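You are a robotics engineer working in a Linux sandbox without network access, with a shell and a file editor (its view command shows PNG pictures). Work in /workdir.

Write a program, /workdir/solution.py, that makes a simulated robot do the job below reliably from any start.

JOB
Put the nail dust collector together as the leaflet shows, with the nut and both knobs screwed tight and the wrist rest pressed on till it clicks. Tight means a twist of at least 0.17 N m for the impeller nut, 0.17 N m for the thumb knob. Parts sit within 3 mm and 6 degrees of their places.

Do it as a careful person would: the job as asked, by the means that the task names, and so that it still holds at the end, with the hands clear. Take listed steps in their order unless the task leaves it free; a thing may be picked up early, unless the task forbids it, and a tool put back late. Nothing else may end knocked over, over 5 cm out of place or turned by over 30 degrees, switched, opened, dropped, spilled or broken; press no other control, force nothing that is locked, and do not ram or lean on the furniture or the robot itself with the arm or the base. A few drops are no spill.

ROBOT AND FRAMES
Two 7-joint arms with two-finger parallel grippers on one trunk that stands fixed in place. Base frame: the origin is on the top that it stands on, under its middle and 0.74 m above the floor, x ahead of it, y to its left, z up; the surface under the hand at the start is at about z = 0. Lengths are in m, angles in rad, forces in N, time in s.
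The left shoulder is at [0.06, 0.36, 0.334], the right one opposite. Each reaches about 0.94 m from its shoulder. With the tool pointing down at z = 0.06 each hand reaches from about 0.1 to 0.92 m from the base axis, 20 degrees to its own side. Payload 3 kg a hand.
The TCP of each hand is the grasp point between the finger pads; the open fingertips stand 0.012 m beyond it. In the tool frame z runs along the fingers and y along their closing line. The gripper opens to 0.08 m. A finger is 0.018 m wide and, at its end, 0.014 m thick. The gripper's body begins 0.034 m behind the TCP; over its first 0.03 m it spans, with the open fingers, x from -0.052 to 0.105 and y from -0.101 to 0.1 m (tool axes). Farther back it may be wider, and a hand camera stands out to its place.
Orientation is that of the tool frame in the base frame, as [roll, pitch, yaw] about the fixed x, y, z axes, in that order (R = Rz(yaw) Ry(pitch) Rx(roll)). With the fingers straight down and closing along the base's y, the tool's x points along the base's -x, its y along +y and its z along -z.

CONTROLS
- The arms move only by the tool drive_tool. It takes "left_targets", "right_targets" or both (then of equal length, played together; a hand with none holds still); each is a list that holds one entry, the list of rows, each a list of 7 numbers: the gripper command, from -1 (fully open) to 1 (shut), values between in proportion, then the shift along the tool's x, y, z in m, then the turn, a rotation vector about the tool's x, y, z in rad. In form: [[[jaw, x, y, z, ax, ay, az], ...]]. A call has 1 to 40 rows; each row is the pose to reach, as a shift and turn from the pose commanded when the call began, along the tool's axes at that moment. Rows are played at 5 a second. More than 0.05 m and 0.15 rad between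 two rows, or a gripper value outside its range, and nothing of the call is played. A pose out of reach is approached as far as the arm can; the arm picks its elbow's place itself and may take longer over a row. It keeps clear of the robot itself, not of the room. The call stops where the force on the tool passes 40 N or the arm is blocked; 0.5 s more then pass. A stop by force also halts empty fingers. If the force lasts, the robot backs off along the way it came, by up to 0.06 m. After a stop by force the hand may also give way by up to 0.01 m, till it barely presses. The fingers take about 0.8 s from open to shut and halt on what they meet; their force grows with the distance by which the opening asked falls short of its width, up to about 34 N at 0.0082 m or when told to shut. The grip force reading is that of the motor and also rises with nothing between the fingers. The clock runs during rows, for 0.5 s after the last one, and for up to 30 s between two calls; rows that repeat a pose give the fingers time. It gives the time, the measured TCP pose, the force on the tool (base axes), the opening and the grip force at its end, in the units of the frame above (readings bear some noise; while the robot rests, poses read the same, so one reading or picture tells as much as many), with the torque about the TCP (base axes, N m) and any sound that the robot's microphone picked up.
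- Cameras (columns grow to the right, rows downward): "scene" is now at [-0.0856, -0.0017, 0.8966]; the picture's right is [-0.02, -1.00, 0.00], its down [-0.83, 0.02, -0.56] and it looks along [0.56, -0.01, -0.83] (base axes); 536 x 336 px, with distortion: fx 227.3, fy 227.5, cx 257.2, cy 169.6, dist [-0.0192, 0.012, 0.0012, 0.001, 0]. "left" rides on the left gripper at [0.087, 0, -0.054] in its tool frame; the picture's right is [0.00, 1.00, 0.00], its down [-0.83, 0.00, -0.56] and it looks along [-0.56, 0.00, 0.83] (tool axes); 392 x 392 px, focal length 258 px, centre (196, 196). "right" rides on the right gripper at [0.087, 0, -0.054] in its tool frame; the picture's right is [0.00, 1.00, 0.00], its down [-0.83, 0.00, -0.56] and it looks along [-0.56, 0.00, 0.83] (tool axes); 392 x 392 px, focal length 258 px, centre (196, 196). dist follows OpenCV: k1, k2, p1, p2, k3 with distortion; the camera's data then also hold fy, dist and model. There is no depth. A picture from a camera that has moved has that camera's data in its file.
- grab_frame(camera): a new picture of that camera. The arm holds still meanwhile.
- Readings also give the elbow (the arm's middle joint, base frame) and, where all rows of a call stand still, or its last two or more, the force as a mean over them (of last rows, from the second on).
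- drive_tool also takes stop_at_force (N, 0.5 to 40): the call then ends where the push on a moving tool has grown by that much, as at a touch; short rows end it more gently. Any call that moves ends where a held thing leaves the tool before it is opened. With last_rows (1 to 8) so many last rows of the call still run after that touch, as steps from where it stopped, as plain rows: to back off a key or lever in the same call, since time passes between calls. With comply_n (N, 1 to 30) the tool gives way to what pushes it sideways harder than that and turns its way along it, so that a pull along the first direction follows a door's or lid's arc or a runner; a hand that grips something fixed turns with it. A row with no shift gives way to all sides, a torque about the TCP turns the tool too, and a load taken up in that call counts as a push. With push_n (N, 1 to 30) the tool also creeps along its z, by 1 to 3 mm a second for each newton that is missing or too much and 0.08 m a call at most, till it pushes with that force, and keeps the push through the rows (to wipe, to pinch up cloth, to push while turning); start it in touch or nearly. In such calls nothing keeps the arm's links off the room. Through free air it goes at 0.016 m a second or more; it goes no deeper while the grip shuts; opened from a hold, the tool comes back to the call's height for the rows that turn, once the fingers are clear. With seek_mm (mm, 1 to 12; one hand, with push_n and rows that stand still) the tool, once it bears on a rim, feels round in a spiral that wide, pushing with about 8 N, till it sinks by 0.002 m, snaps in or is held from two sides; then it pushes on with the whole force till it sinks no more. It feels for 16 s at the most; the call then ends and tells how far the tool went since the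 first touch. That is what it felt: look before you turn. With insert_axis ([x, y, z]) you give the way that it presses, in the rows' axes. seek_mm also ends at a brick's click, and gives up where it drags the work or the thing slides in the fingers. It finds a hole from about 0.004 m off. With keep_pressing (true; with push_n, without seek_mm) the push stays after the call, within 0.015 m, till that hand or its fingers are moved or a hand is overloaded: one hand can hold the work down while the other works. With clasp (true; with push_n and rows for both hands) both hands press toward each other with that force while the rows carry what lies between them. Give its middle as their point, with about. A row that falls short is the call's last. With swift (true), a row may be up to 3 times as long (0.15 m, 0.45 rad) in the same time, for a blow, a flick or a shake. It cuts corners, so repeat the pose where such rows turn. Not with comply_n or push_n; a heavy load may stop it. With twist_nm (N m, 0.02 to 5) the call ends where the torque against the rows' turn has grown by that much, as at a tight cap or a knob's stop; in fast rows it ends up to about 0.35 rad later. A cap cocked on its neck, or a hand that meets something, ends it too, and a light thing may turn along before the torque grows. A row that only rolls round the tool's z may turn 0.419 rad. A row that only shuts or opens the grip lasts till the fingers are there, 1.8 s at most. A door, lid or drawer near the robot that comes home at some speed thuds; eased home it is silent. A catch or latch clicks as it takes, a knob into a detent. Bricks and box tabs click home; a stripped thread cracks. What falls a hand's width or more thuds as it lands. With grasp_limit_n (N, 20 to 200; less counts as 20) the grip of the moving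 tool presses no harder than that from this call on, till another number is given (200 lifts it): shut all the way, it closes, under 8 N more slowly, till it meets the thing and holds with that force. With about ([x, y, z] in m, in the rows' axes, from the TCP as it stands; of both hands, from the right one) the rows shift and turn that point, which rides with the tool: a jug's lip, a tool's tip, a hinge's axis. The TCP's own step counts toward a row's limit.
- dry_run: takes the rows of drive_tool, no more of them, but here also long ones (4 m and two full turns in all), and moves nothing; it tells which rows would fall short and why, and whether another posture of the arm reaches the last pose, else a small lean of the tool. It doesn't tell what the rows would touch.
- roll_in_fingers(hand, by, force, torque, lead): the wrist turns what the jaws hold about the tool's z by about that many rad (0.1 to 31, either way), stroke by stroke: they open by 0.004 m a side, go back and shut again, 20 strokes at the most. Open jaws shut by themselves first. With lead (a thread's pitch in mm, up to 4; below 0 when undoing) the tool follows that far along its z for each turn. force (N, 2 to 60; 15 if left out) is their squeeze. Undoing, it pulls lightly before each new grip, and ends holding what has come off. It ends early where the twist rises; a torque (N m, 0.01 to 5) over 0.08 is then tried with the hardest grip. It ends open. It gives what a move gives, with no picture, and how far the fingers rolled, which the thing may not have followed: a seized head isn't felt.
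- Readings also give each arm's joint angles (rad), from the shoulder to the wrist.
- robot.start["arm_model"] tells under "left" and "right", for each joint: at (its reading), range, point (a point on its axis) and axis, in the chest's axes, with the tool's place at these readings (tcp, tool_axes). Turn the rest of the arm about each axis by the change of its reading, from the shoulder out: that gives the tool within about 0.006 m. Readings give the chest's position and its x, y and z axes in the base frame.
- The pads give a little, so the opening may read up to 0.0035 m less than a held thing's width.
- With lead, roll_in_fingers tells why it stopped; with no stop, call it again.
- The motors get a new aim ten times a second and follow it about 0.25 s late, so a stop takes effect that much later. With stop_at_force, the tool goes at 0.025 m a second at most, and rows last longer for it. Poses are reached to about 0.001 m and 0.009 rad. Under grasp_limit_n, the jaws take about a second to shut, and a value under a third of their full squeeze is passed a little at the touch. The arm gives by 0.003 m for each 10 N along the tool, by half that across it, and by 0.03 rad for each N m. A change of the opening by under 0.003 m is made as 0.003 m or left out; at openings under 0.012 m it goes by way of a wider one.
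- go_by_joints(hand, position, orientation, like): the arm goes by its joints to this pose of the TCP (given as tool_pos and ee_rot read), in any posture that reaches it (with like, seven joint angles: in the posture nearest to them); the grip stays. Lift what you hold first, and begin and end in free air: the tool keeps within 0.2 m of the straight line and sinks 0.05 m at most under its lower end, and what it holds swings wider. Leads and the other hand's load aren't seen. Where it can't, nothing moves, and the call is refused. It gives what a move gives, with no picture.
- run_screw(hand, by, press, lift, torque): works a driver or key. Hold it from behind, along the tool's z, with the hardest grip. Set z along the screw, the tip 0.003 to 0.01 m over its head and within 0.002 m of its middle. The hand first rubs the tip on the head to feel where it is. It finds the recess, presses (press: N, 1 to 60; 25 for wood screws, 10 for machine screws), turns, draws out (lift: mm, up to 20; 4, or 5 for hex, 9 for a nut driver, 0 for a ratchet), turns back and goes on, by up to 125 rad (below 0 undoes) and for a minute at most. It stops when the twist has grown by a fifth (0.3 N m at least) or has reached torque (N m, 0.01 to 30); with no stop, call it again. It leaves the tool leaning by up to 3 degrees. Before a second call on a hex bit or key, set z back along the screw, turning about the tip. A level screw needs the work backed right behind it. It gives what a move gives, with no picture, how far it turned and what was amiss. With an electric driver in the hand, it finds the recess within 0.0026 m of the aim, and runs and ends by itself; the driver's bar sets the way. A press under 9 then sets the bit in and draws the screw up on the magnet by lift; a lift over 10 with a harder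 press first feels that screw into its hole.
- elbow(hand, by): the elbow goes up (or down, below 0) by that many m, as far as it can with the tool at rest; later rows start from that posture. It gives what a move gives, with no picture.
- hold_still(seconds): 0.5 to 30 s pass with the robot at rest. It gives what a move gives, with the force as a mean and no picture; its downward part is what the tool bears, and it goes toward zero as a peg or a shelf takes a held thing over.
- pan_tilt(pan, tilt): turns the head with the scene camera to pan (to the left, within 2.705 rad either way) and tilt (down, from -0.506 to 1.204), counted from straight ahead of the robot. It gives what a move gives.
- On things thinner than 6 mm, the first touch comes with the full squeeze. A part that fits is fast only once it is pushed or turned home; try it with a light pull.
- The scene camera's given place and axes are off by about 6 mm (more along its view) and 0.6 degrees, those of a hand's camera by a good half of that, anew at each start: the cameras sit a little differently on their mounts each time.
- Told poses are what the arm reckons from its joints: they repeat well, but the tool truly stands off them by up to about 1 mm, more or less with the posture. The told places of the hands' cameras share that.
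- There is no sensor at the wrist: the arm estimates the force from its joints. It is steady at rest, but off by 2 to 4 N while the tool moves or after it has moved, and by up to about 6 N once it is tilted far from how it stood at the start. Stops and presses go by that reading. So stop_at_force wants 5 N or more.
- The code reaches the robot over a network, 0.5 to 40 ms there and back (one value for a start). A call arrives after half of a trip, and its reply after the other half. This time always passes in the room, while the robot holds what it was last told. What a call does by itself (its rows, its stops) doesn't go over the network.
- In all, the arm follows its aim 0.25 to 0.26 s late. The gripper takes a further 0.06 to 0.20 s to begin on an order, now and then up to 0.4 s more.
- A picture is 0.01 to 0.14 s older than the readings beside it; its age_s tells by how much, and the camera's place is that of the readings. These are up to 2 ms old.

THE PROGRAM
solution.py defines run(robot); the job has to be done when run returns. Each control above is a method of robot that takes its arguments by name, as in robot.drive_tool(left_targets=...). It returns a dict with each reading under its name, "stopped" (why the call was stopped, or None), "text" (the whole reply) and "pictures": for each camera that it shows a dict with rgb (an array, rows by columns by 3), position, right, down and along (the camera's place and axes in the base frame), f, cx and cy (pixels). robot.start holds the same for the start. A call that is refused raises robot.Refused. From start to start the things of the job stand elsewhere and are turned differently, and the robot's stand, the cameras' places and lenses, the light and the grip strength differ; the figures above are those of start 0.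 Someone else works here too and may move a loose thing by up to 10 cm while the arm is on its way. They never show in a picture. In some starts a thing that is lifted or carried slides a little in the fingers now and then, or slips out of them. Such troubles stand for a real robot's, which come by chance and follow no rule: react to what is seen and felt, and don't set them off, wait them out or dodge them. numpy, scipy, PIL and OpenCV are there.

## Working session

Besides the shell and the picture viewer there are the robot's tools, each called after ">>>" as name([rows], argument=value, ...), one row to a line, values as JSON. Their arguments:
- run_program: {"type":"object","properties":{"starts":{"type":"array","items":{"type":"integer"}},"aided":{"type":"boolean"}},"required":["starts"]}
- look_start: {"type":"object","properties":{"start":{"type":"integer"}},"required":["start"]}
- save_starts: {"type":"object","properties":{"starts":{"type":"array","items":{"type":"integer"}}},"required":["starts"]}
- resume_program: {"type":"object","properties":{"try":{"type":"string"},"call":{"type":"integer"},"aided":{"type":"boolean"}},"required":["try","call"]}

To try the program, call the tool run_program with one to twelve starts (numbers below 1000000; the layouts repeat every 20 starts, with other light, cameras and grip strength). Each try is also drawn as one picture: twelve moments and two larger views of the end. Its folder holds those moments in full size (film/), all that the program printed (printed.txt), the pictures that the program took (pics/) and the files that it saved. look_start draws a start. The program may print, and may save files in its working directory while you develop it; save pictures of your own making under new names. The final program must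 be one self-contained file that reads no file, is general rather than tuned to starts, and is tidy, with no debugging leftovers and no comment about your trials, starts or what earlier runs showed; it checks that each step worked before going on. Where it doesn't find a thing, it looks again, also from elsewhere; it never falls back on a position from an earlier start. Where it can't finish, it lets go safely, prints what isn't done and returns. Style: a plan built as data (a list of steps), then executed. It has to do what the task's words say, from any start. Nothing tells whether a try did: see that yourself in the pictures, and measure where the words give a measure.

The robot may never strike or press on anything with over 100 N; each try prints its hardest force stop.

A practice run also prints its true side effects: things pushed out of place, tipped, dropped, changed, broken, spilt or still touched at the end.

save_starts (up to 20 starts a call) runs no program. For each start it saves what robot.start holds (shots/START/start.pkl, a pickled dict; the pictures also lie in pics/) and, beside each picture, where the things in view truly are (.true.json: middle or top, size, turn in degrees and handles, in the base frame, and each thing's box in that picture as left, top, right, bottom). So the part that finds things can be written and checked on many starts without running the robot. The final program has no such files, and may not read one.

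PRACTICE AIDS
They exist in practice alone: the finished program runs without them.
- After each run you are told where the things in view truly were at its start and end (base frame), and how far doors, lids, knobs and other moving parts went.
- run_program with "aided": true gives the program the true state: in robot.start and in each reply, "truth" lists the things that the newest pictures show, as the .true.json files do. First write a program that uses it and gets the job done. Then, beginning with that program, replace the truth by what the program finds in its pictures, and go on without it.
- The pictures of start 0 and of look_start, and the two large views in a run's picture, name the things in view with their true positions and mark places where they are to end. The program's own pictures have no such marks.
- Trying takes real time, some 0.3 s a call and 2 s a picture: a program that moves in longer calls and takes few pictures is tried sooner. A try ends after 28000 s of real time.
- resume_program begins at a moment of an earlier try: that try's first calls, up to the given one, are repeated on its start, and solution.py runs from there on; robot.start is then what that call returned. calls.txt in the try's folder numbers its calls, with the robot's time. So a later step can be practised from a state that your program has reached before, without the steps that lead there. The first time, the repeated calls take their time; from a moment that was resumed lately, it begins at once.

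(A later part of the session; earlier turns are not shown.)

```bash
cd /workdir && ls src dev && wc -l src/* && cat dev/build.sh && cat src/1_geometry* src/2_things*
```

```text
dev:
build.sh
cases.pkl
cases.py
crops.py
cs.py
d1.py
d10.py
d11.py
d12.py
d13.py
d2.py
d3.py
d4.py
d5.py
d6.py
d7.py
d8.py
d9.py
drops.py
e1.py
e2.py
e3.py
e4.py
e5.py
e6.py
e7.py
e8.py
e9.py
ed.py
full.py
geo.py
inject.py
k1.py
last_solution.py
layer.py
lg.py
m1.py
m2.py
mont.py
off.py
resume.py
search.py
sm.sh
sm2.py
src_v1
src_v2
src_v21
src_v3
src_v4
t1.py
t2.py
tr.py
tumble.py
x1.py
x2.py
x3.py
x4.py
x5.py
x6.py
x7.py
x8.py
x9.py
xlib.py

src:
1_geometry.py
2_things.py
3_vision.py
4_arm.py
5_job.py
  172 src/1_geometry.py
  222 src/2_things.py
  296 src/3_vision.py
  214 src/4_arm.py
  729 src/5_job.py
 1633 total
#!/bin/sh
# build.sh [extra files]: join the sources (and practice layers) into solution.py
cd /workdir && cat src/[0-9]_*.py "$@" > solution.py && python3 -m py_compile solution.py && wc -l solution.py
"""Put the nail dust collector together with two arms and their hand cameras.

Things are found in pictures from above and measured by fitting their edges in closer
ones. Each step of PLAN fetches a part, sets it on its seat, makes it fast and checks it;
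a step that meets a setback begins again from what the cameras then show.

Lengths are in mm, angles in rad, and poses are 4 x 4 matrices.
"""
import copy
import itertools
from dataclasses import dataclass
from functools import lru_cache
from typing import Callable, Optional

import cv2
import numpy as np
from numpy.linalg import inv, norm
from scipy.spatial.transform import Rotation


class Setback(Exception):
    """Something did not go as it should; the step can be tried again."""


# ---------------------------------------------------------------- poses and shapes

def shift(x=0.0, y=0.0, z=0.0):
    pose = np.eye(4)
    pose[:3, 3] = x, y, z
    return pose


def turn(x=0.0, y=0.0, z=0.0):
    """The pose that turns by this rotation vector."""
    pose = np.eye(4)
    pose[:3, :3] = Rotation.from_rotvec([x, y, z]).as_matrix()
    return pose


def frame(position, axes):
    pose = shift(*position)
    pose[:3, :3] = Rotation.from_matrix(axes).as_matrix()
    return pose


def apply(pose, points):
    return np.asarray(points, float) @ pose[:3, :3].T + pose[:3, 3]


def rotvec(pose):
    return Rotation.from_matrix(pose[:3, :3]).as_rotvec()


def tilt(pose):
    """The angle between the pose's z axis and that of its frame."""
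    return np.arccos(np.clip(pose[2, 2], -1, 1))


def swing(pose):
    """The shortest turn that takes the frame's z axis to the pose's."""
    axis = np.array([-pose[1, 2], pose[0, 2], 0.0])
    return turn(*axis / norm(axis) * tilt(pose)) if norm(axis) > 1e-9 else turn(y=tilt(pose))


def heading(pose):
    """The turn about its own z axis that the pose has beside its swing."""
    return rotvec(inv(swing(pose)) @ pose)[2]


def level(pose):
    return shift(*pose[:3, 3]) @ turn(z=heading(pose))


def unit(vector):
    return vector / norm(vector)


def around(count):
    return np.arange(count) * 2 * np.pi / count


def circle(z, diameter, x=0.0, y=0.0, corners=24):
    radius = diameter / 2 * (1 + (np.pi / corners) ** 2 / 3)
    angles = around(corners)
    return np.column_stack([x + radius * np.cos(angles), y + radius * np.sin(angles),
                            np.full(corners, z)])


def oblong(z, length, width, radius=0.0, x=0.0, y=0.0):
    """A level rectangle with rounded corners, anticlockwise."""
    points = []
    for quarter, (sx, sy) in enumerate(((1, 1), (-1, 1), (-1, -1), (1, -1))):
        for angle in (quarter + np.linspace(0, 1, 5 if radius else 1)) * np.pi / 2:
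            points.append([x + sx * (length / 2 - radius) + radius * np.cos(angle),
                           y + sy * (width / 2 - radius) + radius * np.sin(angle), z])
    return np.array(points)


def rod(bottom, top, *args, **kwargs):
    return [circle(z, *args, **kwargs) for z in (bottom, top)]


def block(bottom, top, *args, **kwargs):
    return [oblong(z, *args, **kwargs) for z in (bottom, top)]


class Shape:
    """Convex solids less convex hollows, each a stack of rings, and lines on their faces."""

    def __init__(self, solids, hollows=(), lines=()):
        up = np.array([0.0, 0.0, 1.0])
        self.solids, self.hollows, edges = [], [], []
        for number, rings in enumerate([*solids, *hollows]):
            rings = np.array(rings)
            ahead = np.roll(rings, -1, axis=1)
            sides = np.cross(ahead[:-1] - rings[:-1], rings[1:] - rings[:-1])
            sides /= norm(sides, axis=2, keepdims=True)
            normals = np.vstack([*sides, -up, up])
            offsets = (normals * np.vstack([*rings[:-1], rings[0, 0], rings[-1, 0]])).sum(1)
            if number >= len(solids):
                self.hollows.append((normals, offsets))
                continue
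            self.solids.append((normals, offsets))
            cap = np.broadcast_to(up, rings[:1].shape)
            faces = np.concatenate([-cap, sides, cap])
            edges += [np.stack([rings, ahead, faces[:-1], faces[1:]], 2).reshape(-1, 4, 3),
                      np.stack([rings[:-1], rings[1:], np.roll(sides, 1, axis=1), sides],
                               2).reshape(-1, 4, 3)]
        for line in lines:
            cap = np.broadcast_to(up, line.shape)
            edges.append(np.stack([line, np.roll(line, -1, axis=0), cap, -cap], 1))
        self.start, end, self.face, self.next_face = np.vstack(edges).transpose(1, 0, 2)
        self.length = norm(end - self.start, axis=1)
        self.direction = (end - self.start) / self.length[:, None]
        self.middle = (self.start.min(0) + self.start.max(0)) / 2
        self.radius = norm(self.start - self.middle, axis=1).max()
        self.points = np.vstack([self.along(7)[0], np.unique(self.start, axis=0)])

    def along(self, spacing, chosen=slice(None)):
        """Points at this spacing along the chosen edges, with the numbers of their edges."""
        edges = np.arange(len(self.start))[chosen]
        reached = np.concatenate([[0], np.cumsum(self.length[edges])])
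        way = np.arange(spacing / 2, reached[-1], spacing)
        count = np.searchsorted(reached, way) - 1
        edges = edges[count]
        return self.start[edges] + self.direction[edges] * (way - reached[count])[:, None], edges

    def showing(self, eye, edges=slice(None)):
        """Which edges are silhouettes, sharp edges or lines as seen from an eye, or from many."""
        start, face, next_face = self.start[edges], self.face[edges], self.next_face[edges]
        facing = eye @ face.T > (start * face).sum(1)
        next_facing = eye @ next_face.T > (start * next_face).sum(1)
        return (facing != next_facing) | (facing & ((face * next_face).sum(1) < 0.5))

    def distance(self, points):
        """About how far the points are outside the shape."""
        result = np.min([(points @ n.T - d).max(-1) for n, d in self.solids], axis=0)
        for normals, offsets in self.hollows:
            result = np.maximum(result, -(points @ normals[:-1].T - offsets[:-1]).max(-1))
        return result

    def hides(self, points, eye):
        """Whether the shape stands between each point and the eye."""
        thickness = np.zeros(len(points))
        for sign, bodies in ((1, self.solids), (-1, self.hollows)):
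            for normals, offsets in bodies:
                rate = (eye - points) @ normals.T + 1e-9
                crossing = (offsets - 0.3 * sign - points @ normals.T) / rate
                enters = np.where(rate < 0, crossing, 0).max(1)
                leaves = np.where(rate > 0, crossing, 1).min(1)
                thickness += sign * np.maximum(leaves - enters, 0)
        return thickness * norm(eye - points, axis=1) > 0.2


# ---------------------------------------------------------------- the things of the job

DOWN = turn(y=np.pi)            # the tool points down, its camera on the side of the frame's -x
ALL_ROUND = [turn(z=angle) for angle in around(24)]
PLAY = 12                       # how much wider than a part the fingers open to go round it


@dataclass(eq=False)
class Pinch:
    """Two opposite faces by which a thing can be taken."""
    tips: np.ndarray            # the deepest place of the fingertips, with the tool's axes
    width: float
    slack: float = 0.0          # how far along the tool's x the fingers may lie from there


def from_above(z, *sizes):
    return [Pinch(shift(z=z) @ DOWN, *sizes)]


def from_below(z, *sizes):
    return [Pinch(shift(z=z), *sizes)]


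def from_side(yaw, reach, z, *sizes):
    return [Pinch(turn(z=yaw) @ shift(0, reach, z) @ turn(x=np.pi / 2) @ turn(z=roll), *sizes)
            for roll in around(2)]


@dataclass(frozen=True)
class Grip:
    """A way to use a pinch: leaning about the closing line, banking across it, or shifted."""
    pinch: Pinch
    lean: float = 0.0
    bank: float = 0.0
    rise: float = 0.0
    along: float = 0.0

    @property
    def opening(self):
        return self.pinch.width + PLAY

    @property
    def pads(self):
        """The place between the pads in the part's frame, with the axes of the pinch."""
        depth = (8 * abs(np.cos(self.lean)) + 9 * abs(np.sin(self.lean))
                 + self.opening / 2 * abs(self.bank) + self.rise)
        return self.pinch.tips @ shift(self.along, 0, -depth)

    @property
    def pose(self):
        """The tool's pose in the part's frame."""
        return self.pads @ turn(y=self.lean) @ turn(x=self.bank) @ shift(z=-4)


@dataclass(eq=False)
class Kind:
    """A sort of thing. Its frame has the origin under its middle and z up, as assembled."""
    name: str
    shape: Shape
    pattern: list = ()          # rings that mark it out from above; the first has its colour
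    tint: Callable = None       # from brightness, redness and blueness to 'may be its colour'
    turns: int = 0              # how often it looks the same in a full turn; 0 if it is round
    waist: float = 0.0          # the height of the middle of its widest part
    faces: int = 2              # on how many faces round its x axis it can lie
    square: bool = False        # whether it looks much the same after a quarter turn
    pinches: list = ()          # it is fitted with the first of these

    @property
    def small(self):
        return self.shape.radius < 25

    @property
    def grip(self):
        return Grip(self.pinches[0])

    @property
    def spins(self):
        """The turns about its z axis that leave it the same."""
        return ALL_ROUND[::24 // self.turns] if self.turns else ALL_ROUND


@dataclass(eq=False)
class Thing:
    kind: Kind
    pose: np.ndarray
    support: float = 0.0        # the share of its edges that the pictures bear out
    score: float = 0.0          # the edges borne out, less a price for each one looked for
    seen_from: np.ndarray = None

    @property
    def middle(self):
        return apply(self.pose, self.kind.shape.middle)

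    @property
    def sight(self):
        """The direction from which it was spotted."""
        return np.array([0, 0, 1]) if self.seen_from is None else unit(self.seen_from - self.middle)

    def distance(self, points):
        return self.kind.shape.distance(apply(inv(self.pose), points))

    def hides(self, points, eye):
        return self.kind.shape.hides(apply(inv(self.pose), points), apply(inv(self.pose), eye))

    def may_be(self, other):
        """Whether the other thing lies at this one's place or is of its kind, which is unique."""
        return self.distance(other.middle) < 10 or (self.kind is other.kind and not self.kind.small)

    def covers(self, other):
        """Whether the other thing's middle lies within this one's outline, seen from above."""
        return bool(self.distance([*other.middle[:2], self.pose[2, 3] + 2]) < 6)

    def gap(self, other, limit=25):
        """About how far apart the two things are, up to the limit."""
        for one, two in ((self, other), (other, self)):
            points = apply(one.pose, one.kind.shape.points)
            points = points[norm(points - two.middle, axis=1) < two.kind.shape.radius + limit]
            if len(points):
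                limit = min(limit, two.distance(points).min())
        return limit


def grey(bright, red, blue):
    return (abs(blue) < 0.2) & (abs(red) < 0.16)


STUD, PEG_X, PEG_Y, DECK = 77.5, 50.0, -94.0, 60.0

HOUSING = Kind(
    'housing',
    Shape([block(5, 58, 184, 190, 14.7, y=-22) + [oblong(DECK, 180, 186, 12.7, y=-22)],
           rod(16, 47, 5, corners=8),
           *[rod(DECK, 75, 5, x=side * STUD, corners=8) for side in (1, -1)],
           *[block(DECK, 68, 8, 8, x=side * PEG_X, y=PEG_Y) for side in (1, -1)]],
          hollows=[block(54, DECK, 116, 116), rod(12, 54, 103.6)],
          lines=[oblong(58.5, 116, 116, 3), circle(54, 103.6, corners=48), circle(16, 40)]),
    [oblong(58, 184, 190, 14.7, y=-22), circle(58, 103.6, corners=48)], grey, turns=1)

LEAFLET = Kind(
    'leaflet', Shape([[oblong(0, 420, 193, y=96.5), oblong(265, 420, 10, y=128)]]),
    [oblong(0, 420, 60, y=30), oblong(0, 420, 1)], grey, turns=1)

IMPELLER = Kind(
    'impeller',
    Shape([rod(0, 2, 92, corners=48), rod(2, 20, 28)], lines=[circle(0, 6.8), circle(20, 6.8)]),
    [circle(2, 92, corners=48)], lambda bright, red, blue: red + 0.6 * blue > 0.07,
    waist=1, pinches=from_above(10.5, 28) + from_side(0, 28, 5, 10))

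NUT = Kind('nut', Shape([rod(2.5, 14.4, 24.5), rod(0, 2.5, 13)], lines=[circle(0, 6)]),
           waist=8.4, pinches=from_above(3.5, 24.4) + from_below(11, 24.4))

KNOB = Kind('knob', Shape([rod(14.2, 26.2, 24.5), rod(0, 14.2, 13.5)], lines=[circle(0, 6)]),
            waist=20.2, pinches=from_above(14.5, 24.4) + from_below(12.7, 13.3))

SMALL = Kind('nut or knob', Shape([rod(0, 30, 32, corners=12)]), [circle(17, 24.4)],
             lambda bright, red, blue: bright > 0)

FILTER = Kind(
    'filter',
    Shape([block(0, 15.5, 114, 114, 3), block(15.5, 29, 35.6, 5.8)],
          lines=[oblong(15.5, 106.6, 50.4, y=side * 28.1) for side in (1, -1)]),
    [oblong(15.5, 114, 114), oblong(15.5, 106, 106)],
    lambda bright, red, blue: cv2.dilate(np.uint8(blue - red > 0.3), np.ones((21, 21))),
    turns=2, waist=7.7, square=True,
    pinches=from_above(17.5, 5.8, 8) + from_side(0, 40, 7.7, 15.5, 30)
    + from_side(np.pi / 2, 40, 7.7, 15.5, 30))

GRILLE = Kind(
    'grille',
    Shape([block(0, 14, 127.5, 127.5, 5), block(14, 30, 55, 19, 3),
           *[block(0, 4, 30, 21, 4, x=side * 74) for side in (1, -1)]],
          lines=[circle(4, 7, x=side * STUD) for side in (1, -1)]),
    [oblong(14, 127.5, 127.5, 5), *[oblong(14, 25, 21, x=side * 76.5) for side in (1, -1)]],
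    lambda bright, red, blue: (bright < 130) & (abs(blue) < 0.2),
    turns=2, waist=7, square=True,
    pinches=from_above(17, 19.5, 15) + from_side(0, 46, 7, 14, 30) + from_side(np.pi / 2, 70, 2, 4))

REST = Kind(
    'wrist rest',
    Shape([[oblong(0, 141.5, 24.5, 9), *block(4.5, 18.5, 150.3, 34, 13),
            oblong(23, 141.5, 24.5, 9)]],
          lines=[oblong(0, 9, 9, x=side * PEG_X) for side in (1, -1)]),
    [oblong(18, 150, 34, 13.5)], lambda bright, red, blue: (red < -0.08) & (red + blue < -0.13),
    turns=2, waist=11.5, faces=4,
    pinches=from_above(12.3, 34, 40) + from_below(10.7, 34, 40) + from_side(0, 2, 11.5, 23, 44))


@lru_cache(maxsize=None)
def finger(opening, side):
    inside = side * opening / 2
    return [block(-7, 12, 18, 14, y=inside + side * 7),
            [*block(-34, -22, 21, 17, y=inside + side * 18.5),
             oblong(-7, 18, 15, y=inside + side * 7.5)]]


@lru_cache(maxsize=None)
def hand(opening):
    """The fingers, the gripper's body, its camera and the wrist, in the tool frame."""
    return Kind('hand', Shape([*finger(opening, 1), *finger(opening, -1),
                               block(-110, -34, 60, 204), block(-80, -38, 26, 28, x=-41),
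                               block(-85, -34, 78, 52, x=68), rod(-270, -110, 110, corners=8)]))


def resting_poses(guess, kind):
    """A part standing at any height where something was spotted, or a small one lying there."""
    climb, middle = guess.sight / guess.sight[2], kind.shape.middle
    poses = [shift(*(height - guess.pose[2, 3]) * climb) @ guess.pose for height in range(2, 75, 8)]
    if kind.small:
        leans = [(np.pi, 0), *itertools.product([np.pi / 2], around(8)),
                 *itertools.product([0.55, np.pi - 0.45], around(4))]
        poses += [guess.pose @ shift(z=12 if lean == np.pi / 2 else middle[2]) @ turn(z=way)
                  @ turn(y=lean) @ shift(*-middle) for lean, way in leans]
    return [Thing(kind, pose) for pose in poses]


def look_alikes(thing, kind):
    """A part of this kind, lying any way that has its widest part where the thing has it."""
    waist = thing.pose @ shift(z=thing.kind.waist)
    return [Thing(kind, waist @ turn(z=quarter) @ turn(x=angle) @ shift(z=-kind.waist))
            for quarter in around(4)[:1 + kind.square] for angle in around(kind.faces)]
```

```bash
cd /workdir && cat src/3_vision*
```

```text
# ---------------------------------------------------------------- pictures

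def camera_pose(picture):
    return frame(1000 * np.array(picture['position']),
                 np.column_stack([picture[axis] for axis in ('right', 'down', 'along')]))


class View:
    """A picture from a hand's camera."""

    def __init__(self, picture, arm):
        self.arm, self.told = arm, camera_pose(picture)
        self.held = [Thing(arm.load.kind, arm.pose @ arm.load.pose)] if arm.load else []
        self.rgb = blurred(np.float32(picture['rgb']), 0.6)
        self.focal = picture['f']
        self.centre = np.array([picture['cx'], picture['cy']]) - 0.5
        self.free = np.zeros(self.rgb.shape[:2], np.float32)
        self.free[1:-8, 1:-1] = 1
        for solid in finger(round(arm.opening), 1) + finger(round(arm.opening), -1):
            corners = self.project(apply(arm.pose, np.vstack(solid)))
            cv2.fillConvexPoly(self.free, cv2.convexHull(np.int32(corners)), 0)
        self.free = cv2.erode(self.free, np.ones((7, 7)))

    def in_tool_frame(self):
        view = copy.copy(self)
        view.told, view.held = self.arm.eye, []
        return view

    @property
    def camera(self):
        return self.told @ self.arm.mount

    def project(self, points):
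        local = apply(inv(self.camera), points)
        return local[..., :2] / np.maximum(local[..., 2:], 1) * self.focal + self.centre

    def read(self, pixels, image=None):
        """The picture (or an image that goes with it) at a 2-D array of pixel positions."""
        return cv2.remap(self.rgb if image is None else image, np.float32(pixels), None,
                         cv2.INTER_CUBIC)

    def nearest_edges(self, pixels, normals, reach):
        """How far along each normal the nearest clear edge lies, and how clear it is (0 to 1)."""
        steps = np.arange(-reach - 1, reach + 1.01, 0.5)
        line = pixels[:, None] + steps[:, None] * normals[:, None]
        aside = normals[:, None, ::-1] * [-1, 1]
        before, on, after = (np.log(self.read(line + k * aside).clip(0) + 30) for k in (-1, 0, 1))
        profile = (before + on + after) / 3
        across = norm(profile[:, 2:] - profile[:, :-2], axis=2)
        lengthwise = norm(after - before, axis=2)[:, 1:-1] / 2
        low, middle, high = across[:, :-2], across[:, 1:-1], across[:, 2:]
        peak = (middle > low) & (middle >= high) & (middle > 1.2 * lengthwise[:, 1:-1])
        merit = peak * np.sqrt(middle) * np.exp(-1.4 * (steps[2:-2] / reach) ** 2)
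        best = np.arange(len(pixels)), merit.argmax(1)
        bend = np.minimum(low[best] - 2 * middle[best] + high[best], -1e-6)
        offset = steps[2:-2][best[1]] + (0.25 * (low[best] - high[best]) / bend).clip(-0.5, 0.5)
        return offset, peak[best] * np.clip((middle[best] - 0.02) / 0.05, 0, 1)


def blurred(image, pixels):
    return cv2.GaussianBlur(image, (0, 0), pixels)


def peaks(image, window, least):
    """The rows and columns of the local maxima that exceed a value."""
    return zip(*np.nonzero((image == cv2.dilate(image, np.ones((window, window)))) & (image > least)))


def edge_field(light, faint):
    """The edges of an image as complex numbers: twice the angle of their normal, and up to 1."""
    slope = cv2.Sobel(light, -1, 1, 0) / 8 + 1j * cv2.Sobel(light, -1, 0, 1) / 8
    return (slope ** 2).sum(2) / ((abs(slope) ** 2).sum(2) + faint ** 2)


def spot(kind, view, height, yaws):
    """The likeliest places, with one of these yaws, of a thing that stands at this height.

    The picture is turned into a map of the plane of the kind's pattern, and the pattern is laid
    on the map's edges and colours everywhere.
    """
    cell, size = (2.4, 300) if kind.turns else (1.5, 480)
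    corner = view.camera[:2, 3] - cell * size / 2
    grid = corner + cell * np.dstack(np.meshgrid(np.arange(size), np.arange(size)))
    plane = height + kind.pattern[0][0, 2]
    pixels = view.project(np.dstack([grid, np.full((size, size), plane)]))
    rgb, free = view.read(pixels).clip(0), view.read(pixels, view.free) > 0.9
    edges = free * edge_field(np.log(rgb + 30), 0.03)
    colour = np.log(blurred(rgb, 0.7) + 8)
    tinted = free * np.float32(kind.tint(rgb[..., 1], colour[..., 0] - colour[..., 1],
                                         colour[..., 2] - colour[..., 1]))
    pattern = Shape([], lines=kind.pattern)
    points, numbers = pattern.along(cell / 2)
    directions = pattern.direction[numbers]
    half = int(norm(points[:, :2], axis=1).max() / cell) + 2
    merits = []
    for yaw in yaws:
        stencil, area = np.zeros((2 * half + 1,) * 2, complex), np.zeros((2 * half + 1,) * 2)
        column, row = np.int32(apply(turn(z=yaw), points)[:, :2] / cell + half + 0.5).T
        across = np.exp(1j * yaw) * (directions[:, 1] - 1j * directions[:, 0])
        np.add.at(stencil, (row, column), across ** 2 / len(points))
        ring = apply(turn(z=yaw), kind.pattern[0])[:, :2] / cell + half + 0.5
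        cv2.fillConvexPoly(area, np.int32(ring), 1)
        real, imag, fill = (
            cv2.filter2D(np.float32(image), -1, np.float32(kernel), borderType=cv2.BORDER_CONSTANT)
            for image, kernel in ((edges.real, stencil.real), (edges.imag, stencil.imag),
                                  (tinted, area / area.sum())))
        merits.append((real + imag) * (0.2 + 0.8 * fill))
    merit, best = np.max(merits, 0), np.argmax(merits, 0)
    return [Thing(kind, shift(*grid[at], height) @ turn(z=yaws[best[at]]), score=merit[at],
                  seen_from=view.camera[:3, 3]) for at in peaks(merit, 9, 0.25)]


def spot_all(kind, views, height, yaws):
    """What is spotted in any of the pictures, the likeliest first."""
    return sorted((thing for view in views for thing in spot(kind, view, height, yaws)),
                  key=lambda thing: -thing.score)


def spot_changes(kind, view, earlier):
    """Where a patch of a part's size looks different from an earlier picture of the same view."""
    def traits(rgb):
        light = np.log(rgb + 30)
        grain = abs(light - blurred(light, 1.5)).mean(2)
        return blurred(np.dstack([light - np.median(light, (0, 1)), 3 * grain]), 2)

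    now, was = traits(view.rgb), traits(earlier.rgb)
    change = np.maximum(now - cv2.dilate(was, None), cv2.erode(was, None) - now).clip(0)
    share = blurred(view.free * np.tanh(norm(change, axis=2) / 0.18) ** 2, 0.3 * kind.shape.radius)
    eye, things = view.camera[:3, 3], []
    for row, column in peaks(share, 15, 0.05):
        ray = view.camera[:3, :3] @ [*([column, row] - view.centre), view.focal]
        middle = eye + ray * (45 - eye[2]) / ray[2]
        things.append(Thing(kind, shift(*middle - kind.shape.middle), score=share[row, column],
                            seen_from=eye))
    return things


def search(guess, kind, views, dice):
    """Likely poses of a part near where something was spotted, whichever way it lies.

    Random poses climb toward agreement with the pictures' edges, which are blurred at first;
    as the pictures get sharper, only the better poses go on.
    """
    shape, count = kind.shape, 6000
    points, edges = shape.along(shape.length.sum() / 160)
    strokes = np.float32(np.vstack([points, points + shape.direction[edges]]) - shape.middle)

    def merit(axes, middles):
        total = 0
        for view, field in zip(views, fields):
            camera, away = view.camera[:3, :3], middles - view.camera[:3, 3]
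            local = np.float32(camera.T @ axes) @ strokes.T + np.float32(away @ camera)[..., None]
            pixels = (local[:, 0] + 1j * local[:, 1]) * view.focal / np.maximum(local[:, 2], 1)
            at, ahead = np.split(pixels, 2, axis=1)
            found = view.read(np.dstack([at.real, at.imag]) + view.centre, field)
            normals = -(ahead - at) ** 2 / (abs(ahead - at) ** 2 + 1e-6)
            agreement = (found * np.dstack([normals.real, normals.imag, -0.15 + 0 * at.real])).sum(2)
            eyes = shape.middle - (away[:, None] @ axes)[:, 0]
            total = total + (agreement * shape.showing(eyes, edges)).sum(1)
        return total

    axes = Rotation.random(count, dice).as_matrix()
    middles = (guess.middle + dice.normal(0, 2 + 0.15 * shape.radius, (count, 3))
               + dice.normal(0, 20, (count, 1)) * guess.sight)
    for blur, count in ((10, 1000), (6, 400), (3.5, 100), (2, 30)):
        blur *= 0.4 if kind.small else 1
        fields = [edge_field(blurred(np.log(view.rgb + 30), blur), 0.07 / blur) for view in views]
        fields = [np.float32(np.dstack([field.real, field.imag, view.free]) * view.free[..., None])
                  for field, view in zip(fields, views)]
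        best = np.argsort(-merit(axes, middles))[:count]
        axes, middles = axes[best], middles[best]
        merits = merit(axes, middles)
        for _ in range(36):
            slide, sweep = dice.normal(0, blur / 2, (2, count, 3)) * (dice.random((2, count, 3)) < 0.6)
            tried = Rotation.from_rotvec(1.4 * sweep / shape.radius).as_matrix() @ axes
            tried_merits = merit(tried, middles + slide)
            better = tried_merits > merits
            axes[better], merits[better] = tried[better], tried_merits[better]
            middles[better] += slide[better]
    return [Thing(kind, frame(middles[index], axes[index]) @ shift(*-shape.middle))
            for index in np.argsort(-merits)[:10]]


def match(thing, view, others, reach):
    """Pair the thing's visible edge points with edges in the picture.

    Gives the points, how far each lies from its edge in pixels, how that changes as the point
    moves, and how clear the edge is.
    """
    camera, shape = view.camera, thing.kind.shape
    eye = camera[:3, 3]
    showing = shape.showing(apply(inv(thing.pose), eye))
    points, edges = shape.along(max(1.2, shape.radius / 40), showing)
    points, directions = apply(thing.pose, points), shape.direction[edges] @ thing.pose[:3, :3].T
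    pixels = view.project(points)
    seen = view.read(pixels[None].clip(-9, 999), view.free)[0] > 0.9
    for other in [thing, *others, *view.held]:
        seen[seen] = ~other.hides(points[seen], eye)
    points, pixels = points[seen], pixels[seen]
    if not seen.any():
        return points, np.zeros(0), points, np.zeros(0)
    normals = (view.project(points + directions[seen]) - pixels)[:, ::-1] * [1, -1]
    normals /= norm(normals, axis=1, keepdims=True) + 1e-9
    offset, clearness = view.nearest_edges(pixels, normals, reach)
    depth = (points - eye) @ camera[:3, 2]
    slope = np.column_stack([view.focal * normals, -((pixels - view.centre) * normals).sum(1)])
    return points, offset, slope @ camera[:3, :3].T / depth[:, None], clearness


SEEN = 0.5                              # the support from which a fit is trusted
FREE = (50, 50, 50, 1, 1, 1)            # how far a fit may go along and about a thing's axes
UPRIGHT = (50, 50, 50, 0, 0, 1)
STANDING = (50, 50, 0, 0, 0, 1)
COARSE, FINE = (12, 8, 6, 4, 3, 2, 2), (4, 3, 2, 2)     # how far edges are sought, in pixels


def fit(guess, views, others=(), freedom=FREE, reaches=COARSE, calibrate=False):
    """Move a thing till its edges lie on those in the pictures; no reaches only rates it.

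    With calibrate, the mount of the camera that took the pictures is corrected too.
    """
    thing = Thing(guess.kind, guess.pose)
    shape = thing.kind.shape
    others = [other for other in others if norm(other.middle - thing.middle)
              < other.kind.shape.radius + shape.radius + 40]
    scale = np.array([*freedom, *np.repeat([6, 0.012], 3) * calibrate], float)
    scale[5] *= thing.kind.turns > 0
    moved = np.zeros(12)
    for reach in reaches:
        rows, offsets, clear = [], [], []
        for view in views:
            points, offset, slope, clearness = match(thing, view, others, reach)
            axes, camera = thing.pose[:3, :3], view.camera
            rows.append(scale * np.hstack([
                slope @ axes, np.cross(points - thing.middle, slope) @ axes,
                -slope @ camera[:3, :3], -np.cross(points - camera[:3, 3], slope) @ camera[:3, :3]]))
            offsets.append(offset)
            clear.append(clearness)
        rows, offsets, clear = np.vstack(rows), np.concatenate(offsets), np.concatenate(clear)
        step = np.zeros(12)
        for spread in reach * np.array([1, 0.5, 0.3, 0.25, 0.25]):
            weighted = rows.T * clear / (1 + ((offsets - rows @ step) / spread) ** 2) / spread ** 2
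            step = np.linalg.solve(weighted @ rows + 8 * np.eye(12), weighted @ offsets - 8 * moved)
        moved += step
        step *= scale
        thing.pose = (thing.pose @ shift(*shape.middle + step[:3]) @ turn(*step[3:6])
                      @ shift(*-shape.middle))
        if calibrate:
            views[0].arm.mount = views[0].arm.mount @ shift(*step[6:9]) @ turn(*step[9:])
    borne_out = []
    for view in views:
        _, offset, slope, clearness = match(thing, view, others, 2)
        borne_out.append(clearness * np.exp(-offset ** 2 / (1 + (0.5 * norm(slope, axis=1)) ** 2)))
    borne_out = np.concatenate(borne_out)
    thing.support = borne_out.sum() / (len(borne_out) + 10)
    thing.score = (borne_out - 0.35).sum()
    return thing


def best_fit(guesses, *args, **kwargs):
    return max((fit(guess, *args, **kwargs) for guess in guesses), key=lambda thing: thing.score)


def polished(thing, views, others):
    """Fit again from a little off, for as long as that finds something better."""
    nudges = [shift(z=rise) @ turn(0.07 * np.cos(way), 0.07 * np.sin(way))
              for way, rise in zip(around(12), itertools.cycle((0, 3, -3)))]
    while True:
        guesses = [Thing(thing.kind, thing.pose @ nudge) for nudge in nudges]
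        better = best_fit(guesses, views, others, reaches=COARSE[2:])
        if better.score < thing.score + 10:
            return thing
        thing = better


def levelled(thing, views, others):
    """The thing as standing level, unless the pictures speak against that."""
    middle = thing.kind.shape.middle
    guess = Thing(thing.kind, level(thing.pose @ shift(*middle)) @ shift(*-middle))
    upright = fit(guess, views, others, UPRIGHT, FINE)
    about_level = tilt(thing.pose) < (0.2 if thing.kind.small else 0.8)
    return upright if about_level and upright.support > thing.support - 0.07 else thing


def shade(thing, views, others):
    """How bright the darker parts of a thing are beside the pictures as a whole."""
    shades = []
    for view in views:
        points = match(thing, view, others, 2)[0]
        if len(points) > 20:
            inside = view.project(thing.middle + 0.7 * (points - thing.middle))
            shades.append(np.percentile(view.read(inside[None])[..., 1], 30)
                          / np.median(view.rgb[..., 1]))
    return min(shades, default=1.0)
```

```bash
cd /workdir && cat src/4_arm*
```

```text
# ---------------------------------------------------------------- the arms

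TOUCH = 7                       # N; a push that has grown by this much is a touch
NEAREST, FARTHEST = 230, 705    # how far from the shoulder the wrist works


class Arm:
    """One arm: where it is, what it holds, and how it moves."""

    def __init__(self, robot, side):
        self.robot, self.side, self.sign = robot, side, 1 if side == 'left' else -1
        model = robot.start['arm_model'][side]
        self.shoulder = 1000 * (np.array(model['point'][0]) + robot.start['chest position'])
        self.roll_range, self.easy_joints = model['range'][6], model['at']
        self.parking = shift(470, self.sign * 470, 330) @ DOWN
        self.jaw = -1.0
        self.load = None            # the Thing in the fingers, in the tool frame
        self.width = 0.0            # the opening at which it was gripped
        self.home = None            # the pose of the tool at which it can be put back
        self.left_at = None         # where a load last left the fingers
        self.sounds = []            # what was heard while it moved
        self.mount = np.eye(4)      # from the camera's told pose to its true one
        self.note(robot.start)
        self.aim = self.pose        # the pose last commanded
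        self.eyes = [inv(self.pose) @ camera_pose(robot.start['pictures'][side])]

    @property
    def eye(self):
        """The camera's told pose in the tool frame."""
        mean = np.mean(self.eyes, axis=0)
        return frame(mean[:3, 3], mean[:3, :3])

    def note(self, reply):
        """Take in the readings of a reply."""
        position, angles, opening, elbow, self.force, self.moment = (
            np.array(reply[f'{self.side}_{name}'])
            for name in ('tool_pos', 'ee_rot', 'gripper_width', 'elbow', 'ft_force', 'moment'))
        self.pose = frame(1000 * position, Rotation.from_euler('xyz', angles).as_matrix())
        self.opening, self.elbow = 1000 * float(opening), 1000 * elbow
        self.last_joint = reply[f'{self.side}_joint angles'][6]
        self.sounds += [line for line in reply['text'].splitlines() if line.startswith('heard')]
        if reply['stopped']:
            self.aim = self.pose
        if self.load and self.opening < 0.4 * self.width:
            name, self.load, self.left_at = self.load.kind.name, None, self.pose[:2, 3]
            raise Setback(f'the {name} slipped out of the fingers')
        return reply

    def order(self, control, **arguments):
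        """Call a control that moves this arm; gives its reply."""
        try:
            return getattr(self.robot, control)(**arguments)
        except self.robot.Refused as refusal:
            raise Setback(f'the {self.side} arm refused: {refusal}') from refusal

    def look(self):
        picture = self.robot.grab_frame(camera=self.side)['pictures'][self.side]
        self.eyes.append(inv(self.pose) @ camera_pose(picture))
        return View(picture, self)

    def check_load(self):
        """See how far the load has slid out of the fingers; gives the picture."""
        view, load = self.look(), self.load
        views = [view.in_tool_frame()]
        guesses = [Thing(load.kind, shift(z=slide) @ load.pose) for slide in np.arange(-3, 10, 0.5)]
        slid = best_fit(guesses, views, reaches=())
        if not load.kind.small:
            sagged = best_fit(guesses[::4], views, freedom=(2, 0, 5, 0, 0.2, 0))
            slid = sagged if sagged.support > slid.support + 0.2 else slid
        if slid.support > SEEN:
            self.load = slid
        return view

    def posture(self, pose):
        """About where wrist and elbow lie for a pose of the tool, and the last joint's angle."""
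        wrist = hub = apply(pose, [0, 0, -207])
        for _ in range(2):
            reach = wrist - self.shoulder
            ahead, length = unit(reach), norm(reach)
            along = min((327 ** 2 - 393 ** 2 + length ** 2) / (2 * length), 327)
            elbow = (self.shoulder + along * ahead
                     + np.sqrt(max(327 ** 2 - along ** 2, 0)) * unit([0, 0, 1] - ahead[2] * ahead))
            back = unit((elbow - hub) @ pose[:3, :2])
            wrist = hub + 88 * pose[:3, :2] @ back
        lowest = np.mean(self.roll_range) - np.pi
        return wrist, elbow, (self.sign * np.arctan2(back[1], back[0]) - lowest) % (2 * np.pi) + lowest

    def roll(self, pose):
        return self.posture(pose)[2]

    def wound(self, pose):
        """About how far the last joint is from the middle of its range."""
        return self.roll(pose) - np.mean(self.roll_range)

    def reaches(self, pose):
        """Whether the arm takes a pose with its elbow up and its joints short of their ends."""
        wrist, elbow, roll = self.posture(pose)
        elbow, shoulder = apply(inv(pose), [elbow, self.shoulder])[:, :2]
        return (self.roll_range[0] + 0.45 < roll < self.roll_range[1] - 0.45
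                and NEAREST < norm(wrist - self.shoulder) < FARTHEST
                and elbow @ unit(shoulder) > 90)

    def uncramped(self, pose):
        """The pose, moved outward if it lies too near the shoulder."""
        outward = shift(*10 * unit((pose[:3, 3] - self.shoulder) * [1, 1, 0]))
        while norm(self.posture(pose)[0] - self.shoulder) < NEAREST + 5:
            pose = outward @ pose
        return pose

    def path(self, start, goal, step, unwind=False):
        """Poses on a line from start to goal; unwinding, it rolls as the last joint allows."""
        change = inv(start) @ goal
        lean, roll = rotvec(swing(change)), heading(change)
        if unwind:
            allowed = self.sign * (self.last_joint - self.roll(goal))
            roll += 2 * np.pi * round((allowed - roll) / (2 * np.pi))
        count = 1 + int(max(norm(change[:3, 3]) / step, (norm(lean) + abs(roll)) / 0.14))
        return [start @ shift(*part * change[:3, 3]) @ turn(*part * lean) @ turn(z=part * roll)
                for part in np.arange(1, count + 1) / count]

    def targets(self, poses):
        """The rows for these poses, with turns that run on smoothly past a half turn."""
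        rows, last = [], np.zeros(3)
        for change in inv(self.aim) @ np.array(poses):
            vector = rotvec(change)
            last = vector - 2 * np.pi * unit(vector) if norm(vector - last) > np.pi else vector
            rows.append([self.jaw, *(change[:3, 3] / 1000).tolist(), *last.tolist()])
        return {self.side + '_targets': [rows]}

    def can_follow(self, poses):
        sparse = poses[::-1 - len(poses) // 40][::-1]
        return 'every row is in reach' in self.order('dry_run', **self.targets(sparse))['text']

    def drive(self, poses, **options):
        """One call that plays these poses; gives its reply."""
        reply = self.order('drive_tool', **self.targets(poses), **options)
        self.aim = poses[-1]
        return self.note(reply)

    def follow(self, poses):
        """Go through free air and come to rest."""
        poses = poses + poses[-1:]
        for first in range(0, len(poses), 20):
            reply = self.drive(poses[first:first + 20])
            if reply['stopped']:
                raise Setback(f"the {self.side} arm was stopped: {reply['stopped']}")
        miss = inv(poses[-1]) @ self.pose
        if norm(miss[:3, 3]) > 2 or norm(rotvec(miss)) > 0.02:
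            self.aim = self.pose
        if norm(miss[:3, 3]) > 12 or norm(rotvec(miss)) > 0.12:
            raise Setback(f'the {self.side} arm fell short of its goal')

    def move(self, goal):
        self.follow(self.path(self.aim, goal, 40))

    def untangle(self):
        """Rise as far as may be, and go by the joints to park in an easy posture."""
        self.drive([shift(z=rise) @ self.aim for rise in (30, 60, 90, 120)])
        self.aim, position = self.pose, self.parking[:3, 3] / 1000
        angles = Rotation.from_matrix(self.parking[:3, :3]).as_euler('xyz')
        self.note(self.order('go_by_joints', hand=self.side, position=position.tolist(),
                             orientation=angles.tolist(), like=self.easy_joints))
        self.aim = self.pose

    def back_off(self):
        """Lift the tool off whatever it may be touching."""
        if self.pose[2, 3] < 130:
            self.drive([shift(z=rise) @ self.aim for rise in (20, 40, 40)])
            self.aim = self.pose

    def raise_elbow(self):
        """Bring the elbow back to the top of its circle if it has wandered off."""
        highest = self.posture(self.pose)[1]
        if norm(highest - self.elbow) > 90:
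            rise = float(highest[2] - self.elbow[2]) / 1000
            self.note(self.order('elbow', hand=self.side, by=max(rise, 0.01)))

    def feel(self, goal, step=2.0):
        """Go slowly toward a pose; gives whether the tool touched something."""
        poses = self.path(self.aim, goal, step)
        return any(self.drive(poses[first:first + 40], stop_at_force=TOUCH)['stopped']
                   for first in range(0, len(poses), 40))

    def creep(self, goal, way, gaps=(9, 5, 2, 0)):
        """Come to a pose along a direction, closing in on that line; gives whether it touched."""
        trim = np.eye(4)
        for gap in gaps:
            target = shift(*-gap * np.array(way)) @ goal
            if self.feel(target @ trim, step=4):
                return True
            miss = inv(self.pose) @ target
            trim = trim @ shift(*0.7 * miss[:2, 3]) @ turn(*0.5 * rotvec(miss))
        return False

    def open_to(self, opening):
        if self.load:
            self.left_at = self.pose[:2, 3]
        self.load, self.jaw = None, float(np.clip(1 - opening / 40, -1, 1))
        self.drive([self.aim] * 2)

    def shut(self):
        self.jaw = 1.0
        self.drive([self.aim] * 2)

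    def roll_in_fingers(self, width, **arguments):
        """Turn a thing of this width stroke by stroke; gives whether its twist ended that."""
        reply = self.note(self.order('roll_in_fingers', hand=self.side, **arguments))
        self.aim, self.jaw = self.pose, float(np.clip(1 - self.opening / 40, -1, 1))
        if self.opening < width - 3:
            self.open_to(width + 12)
            raise Setback('the fingers found nothing to turn')
        return 'rose to the torque' in reply['text']
```

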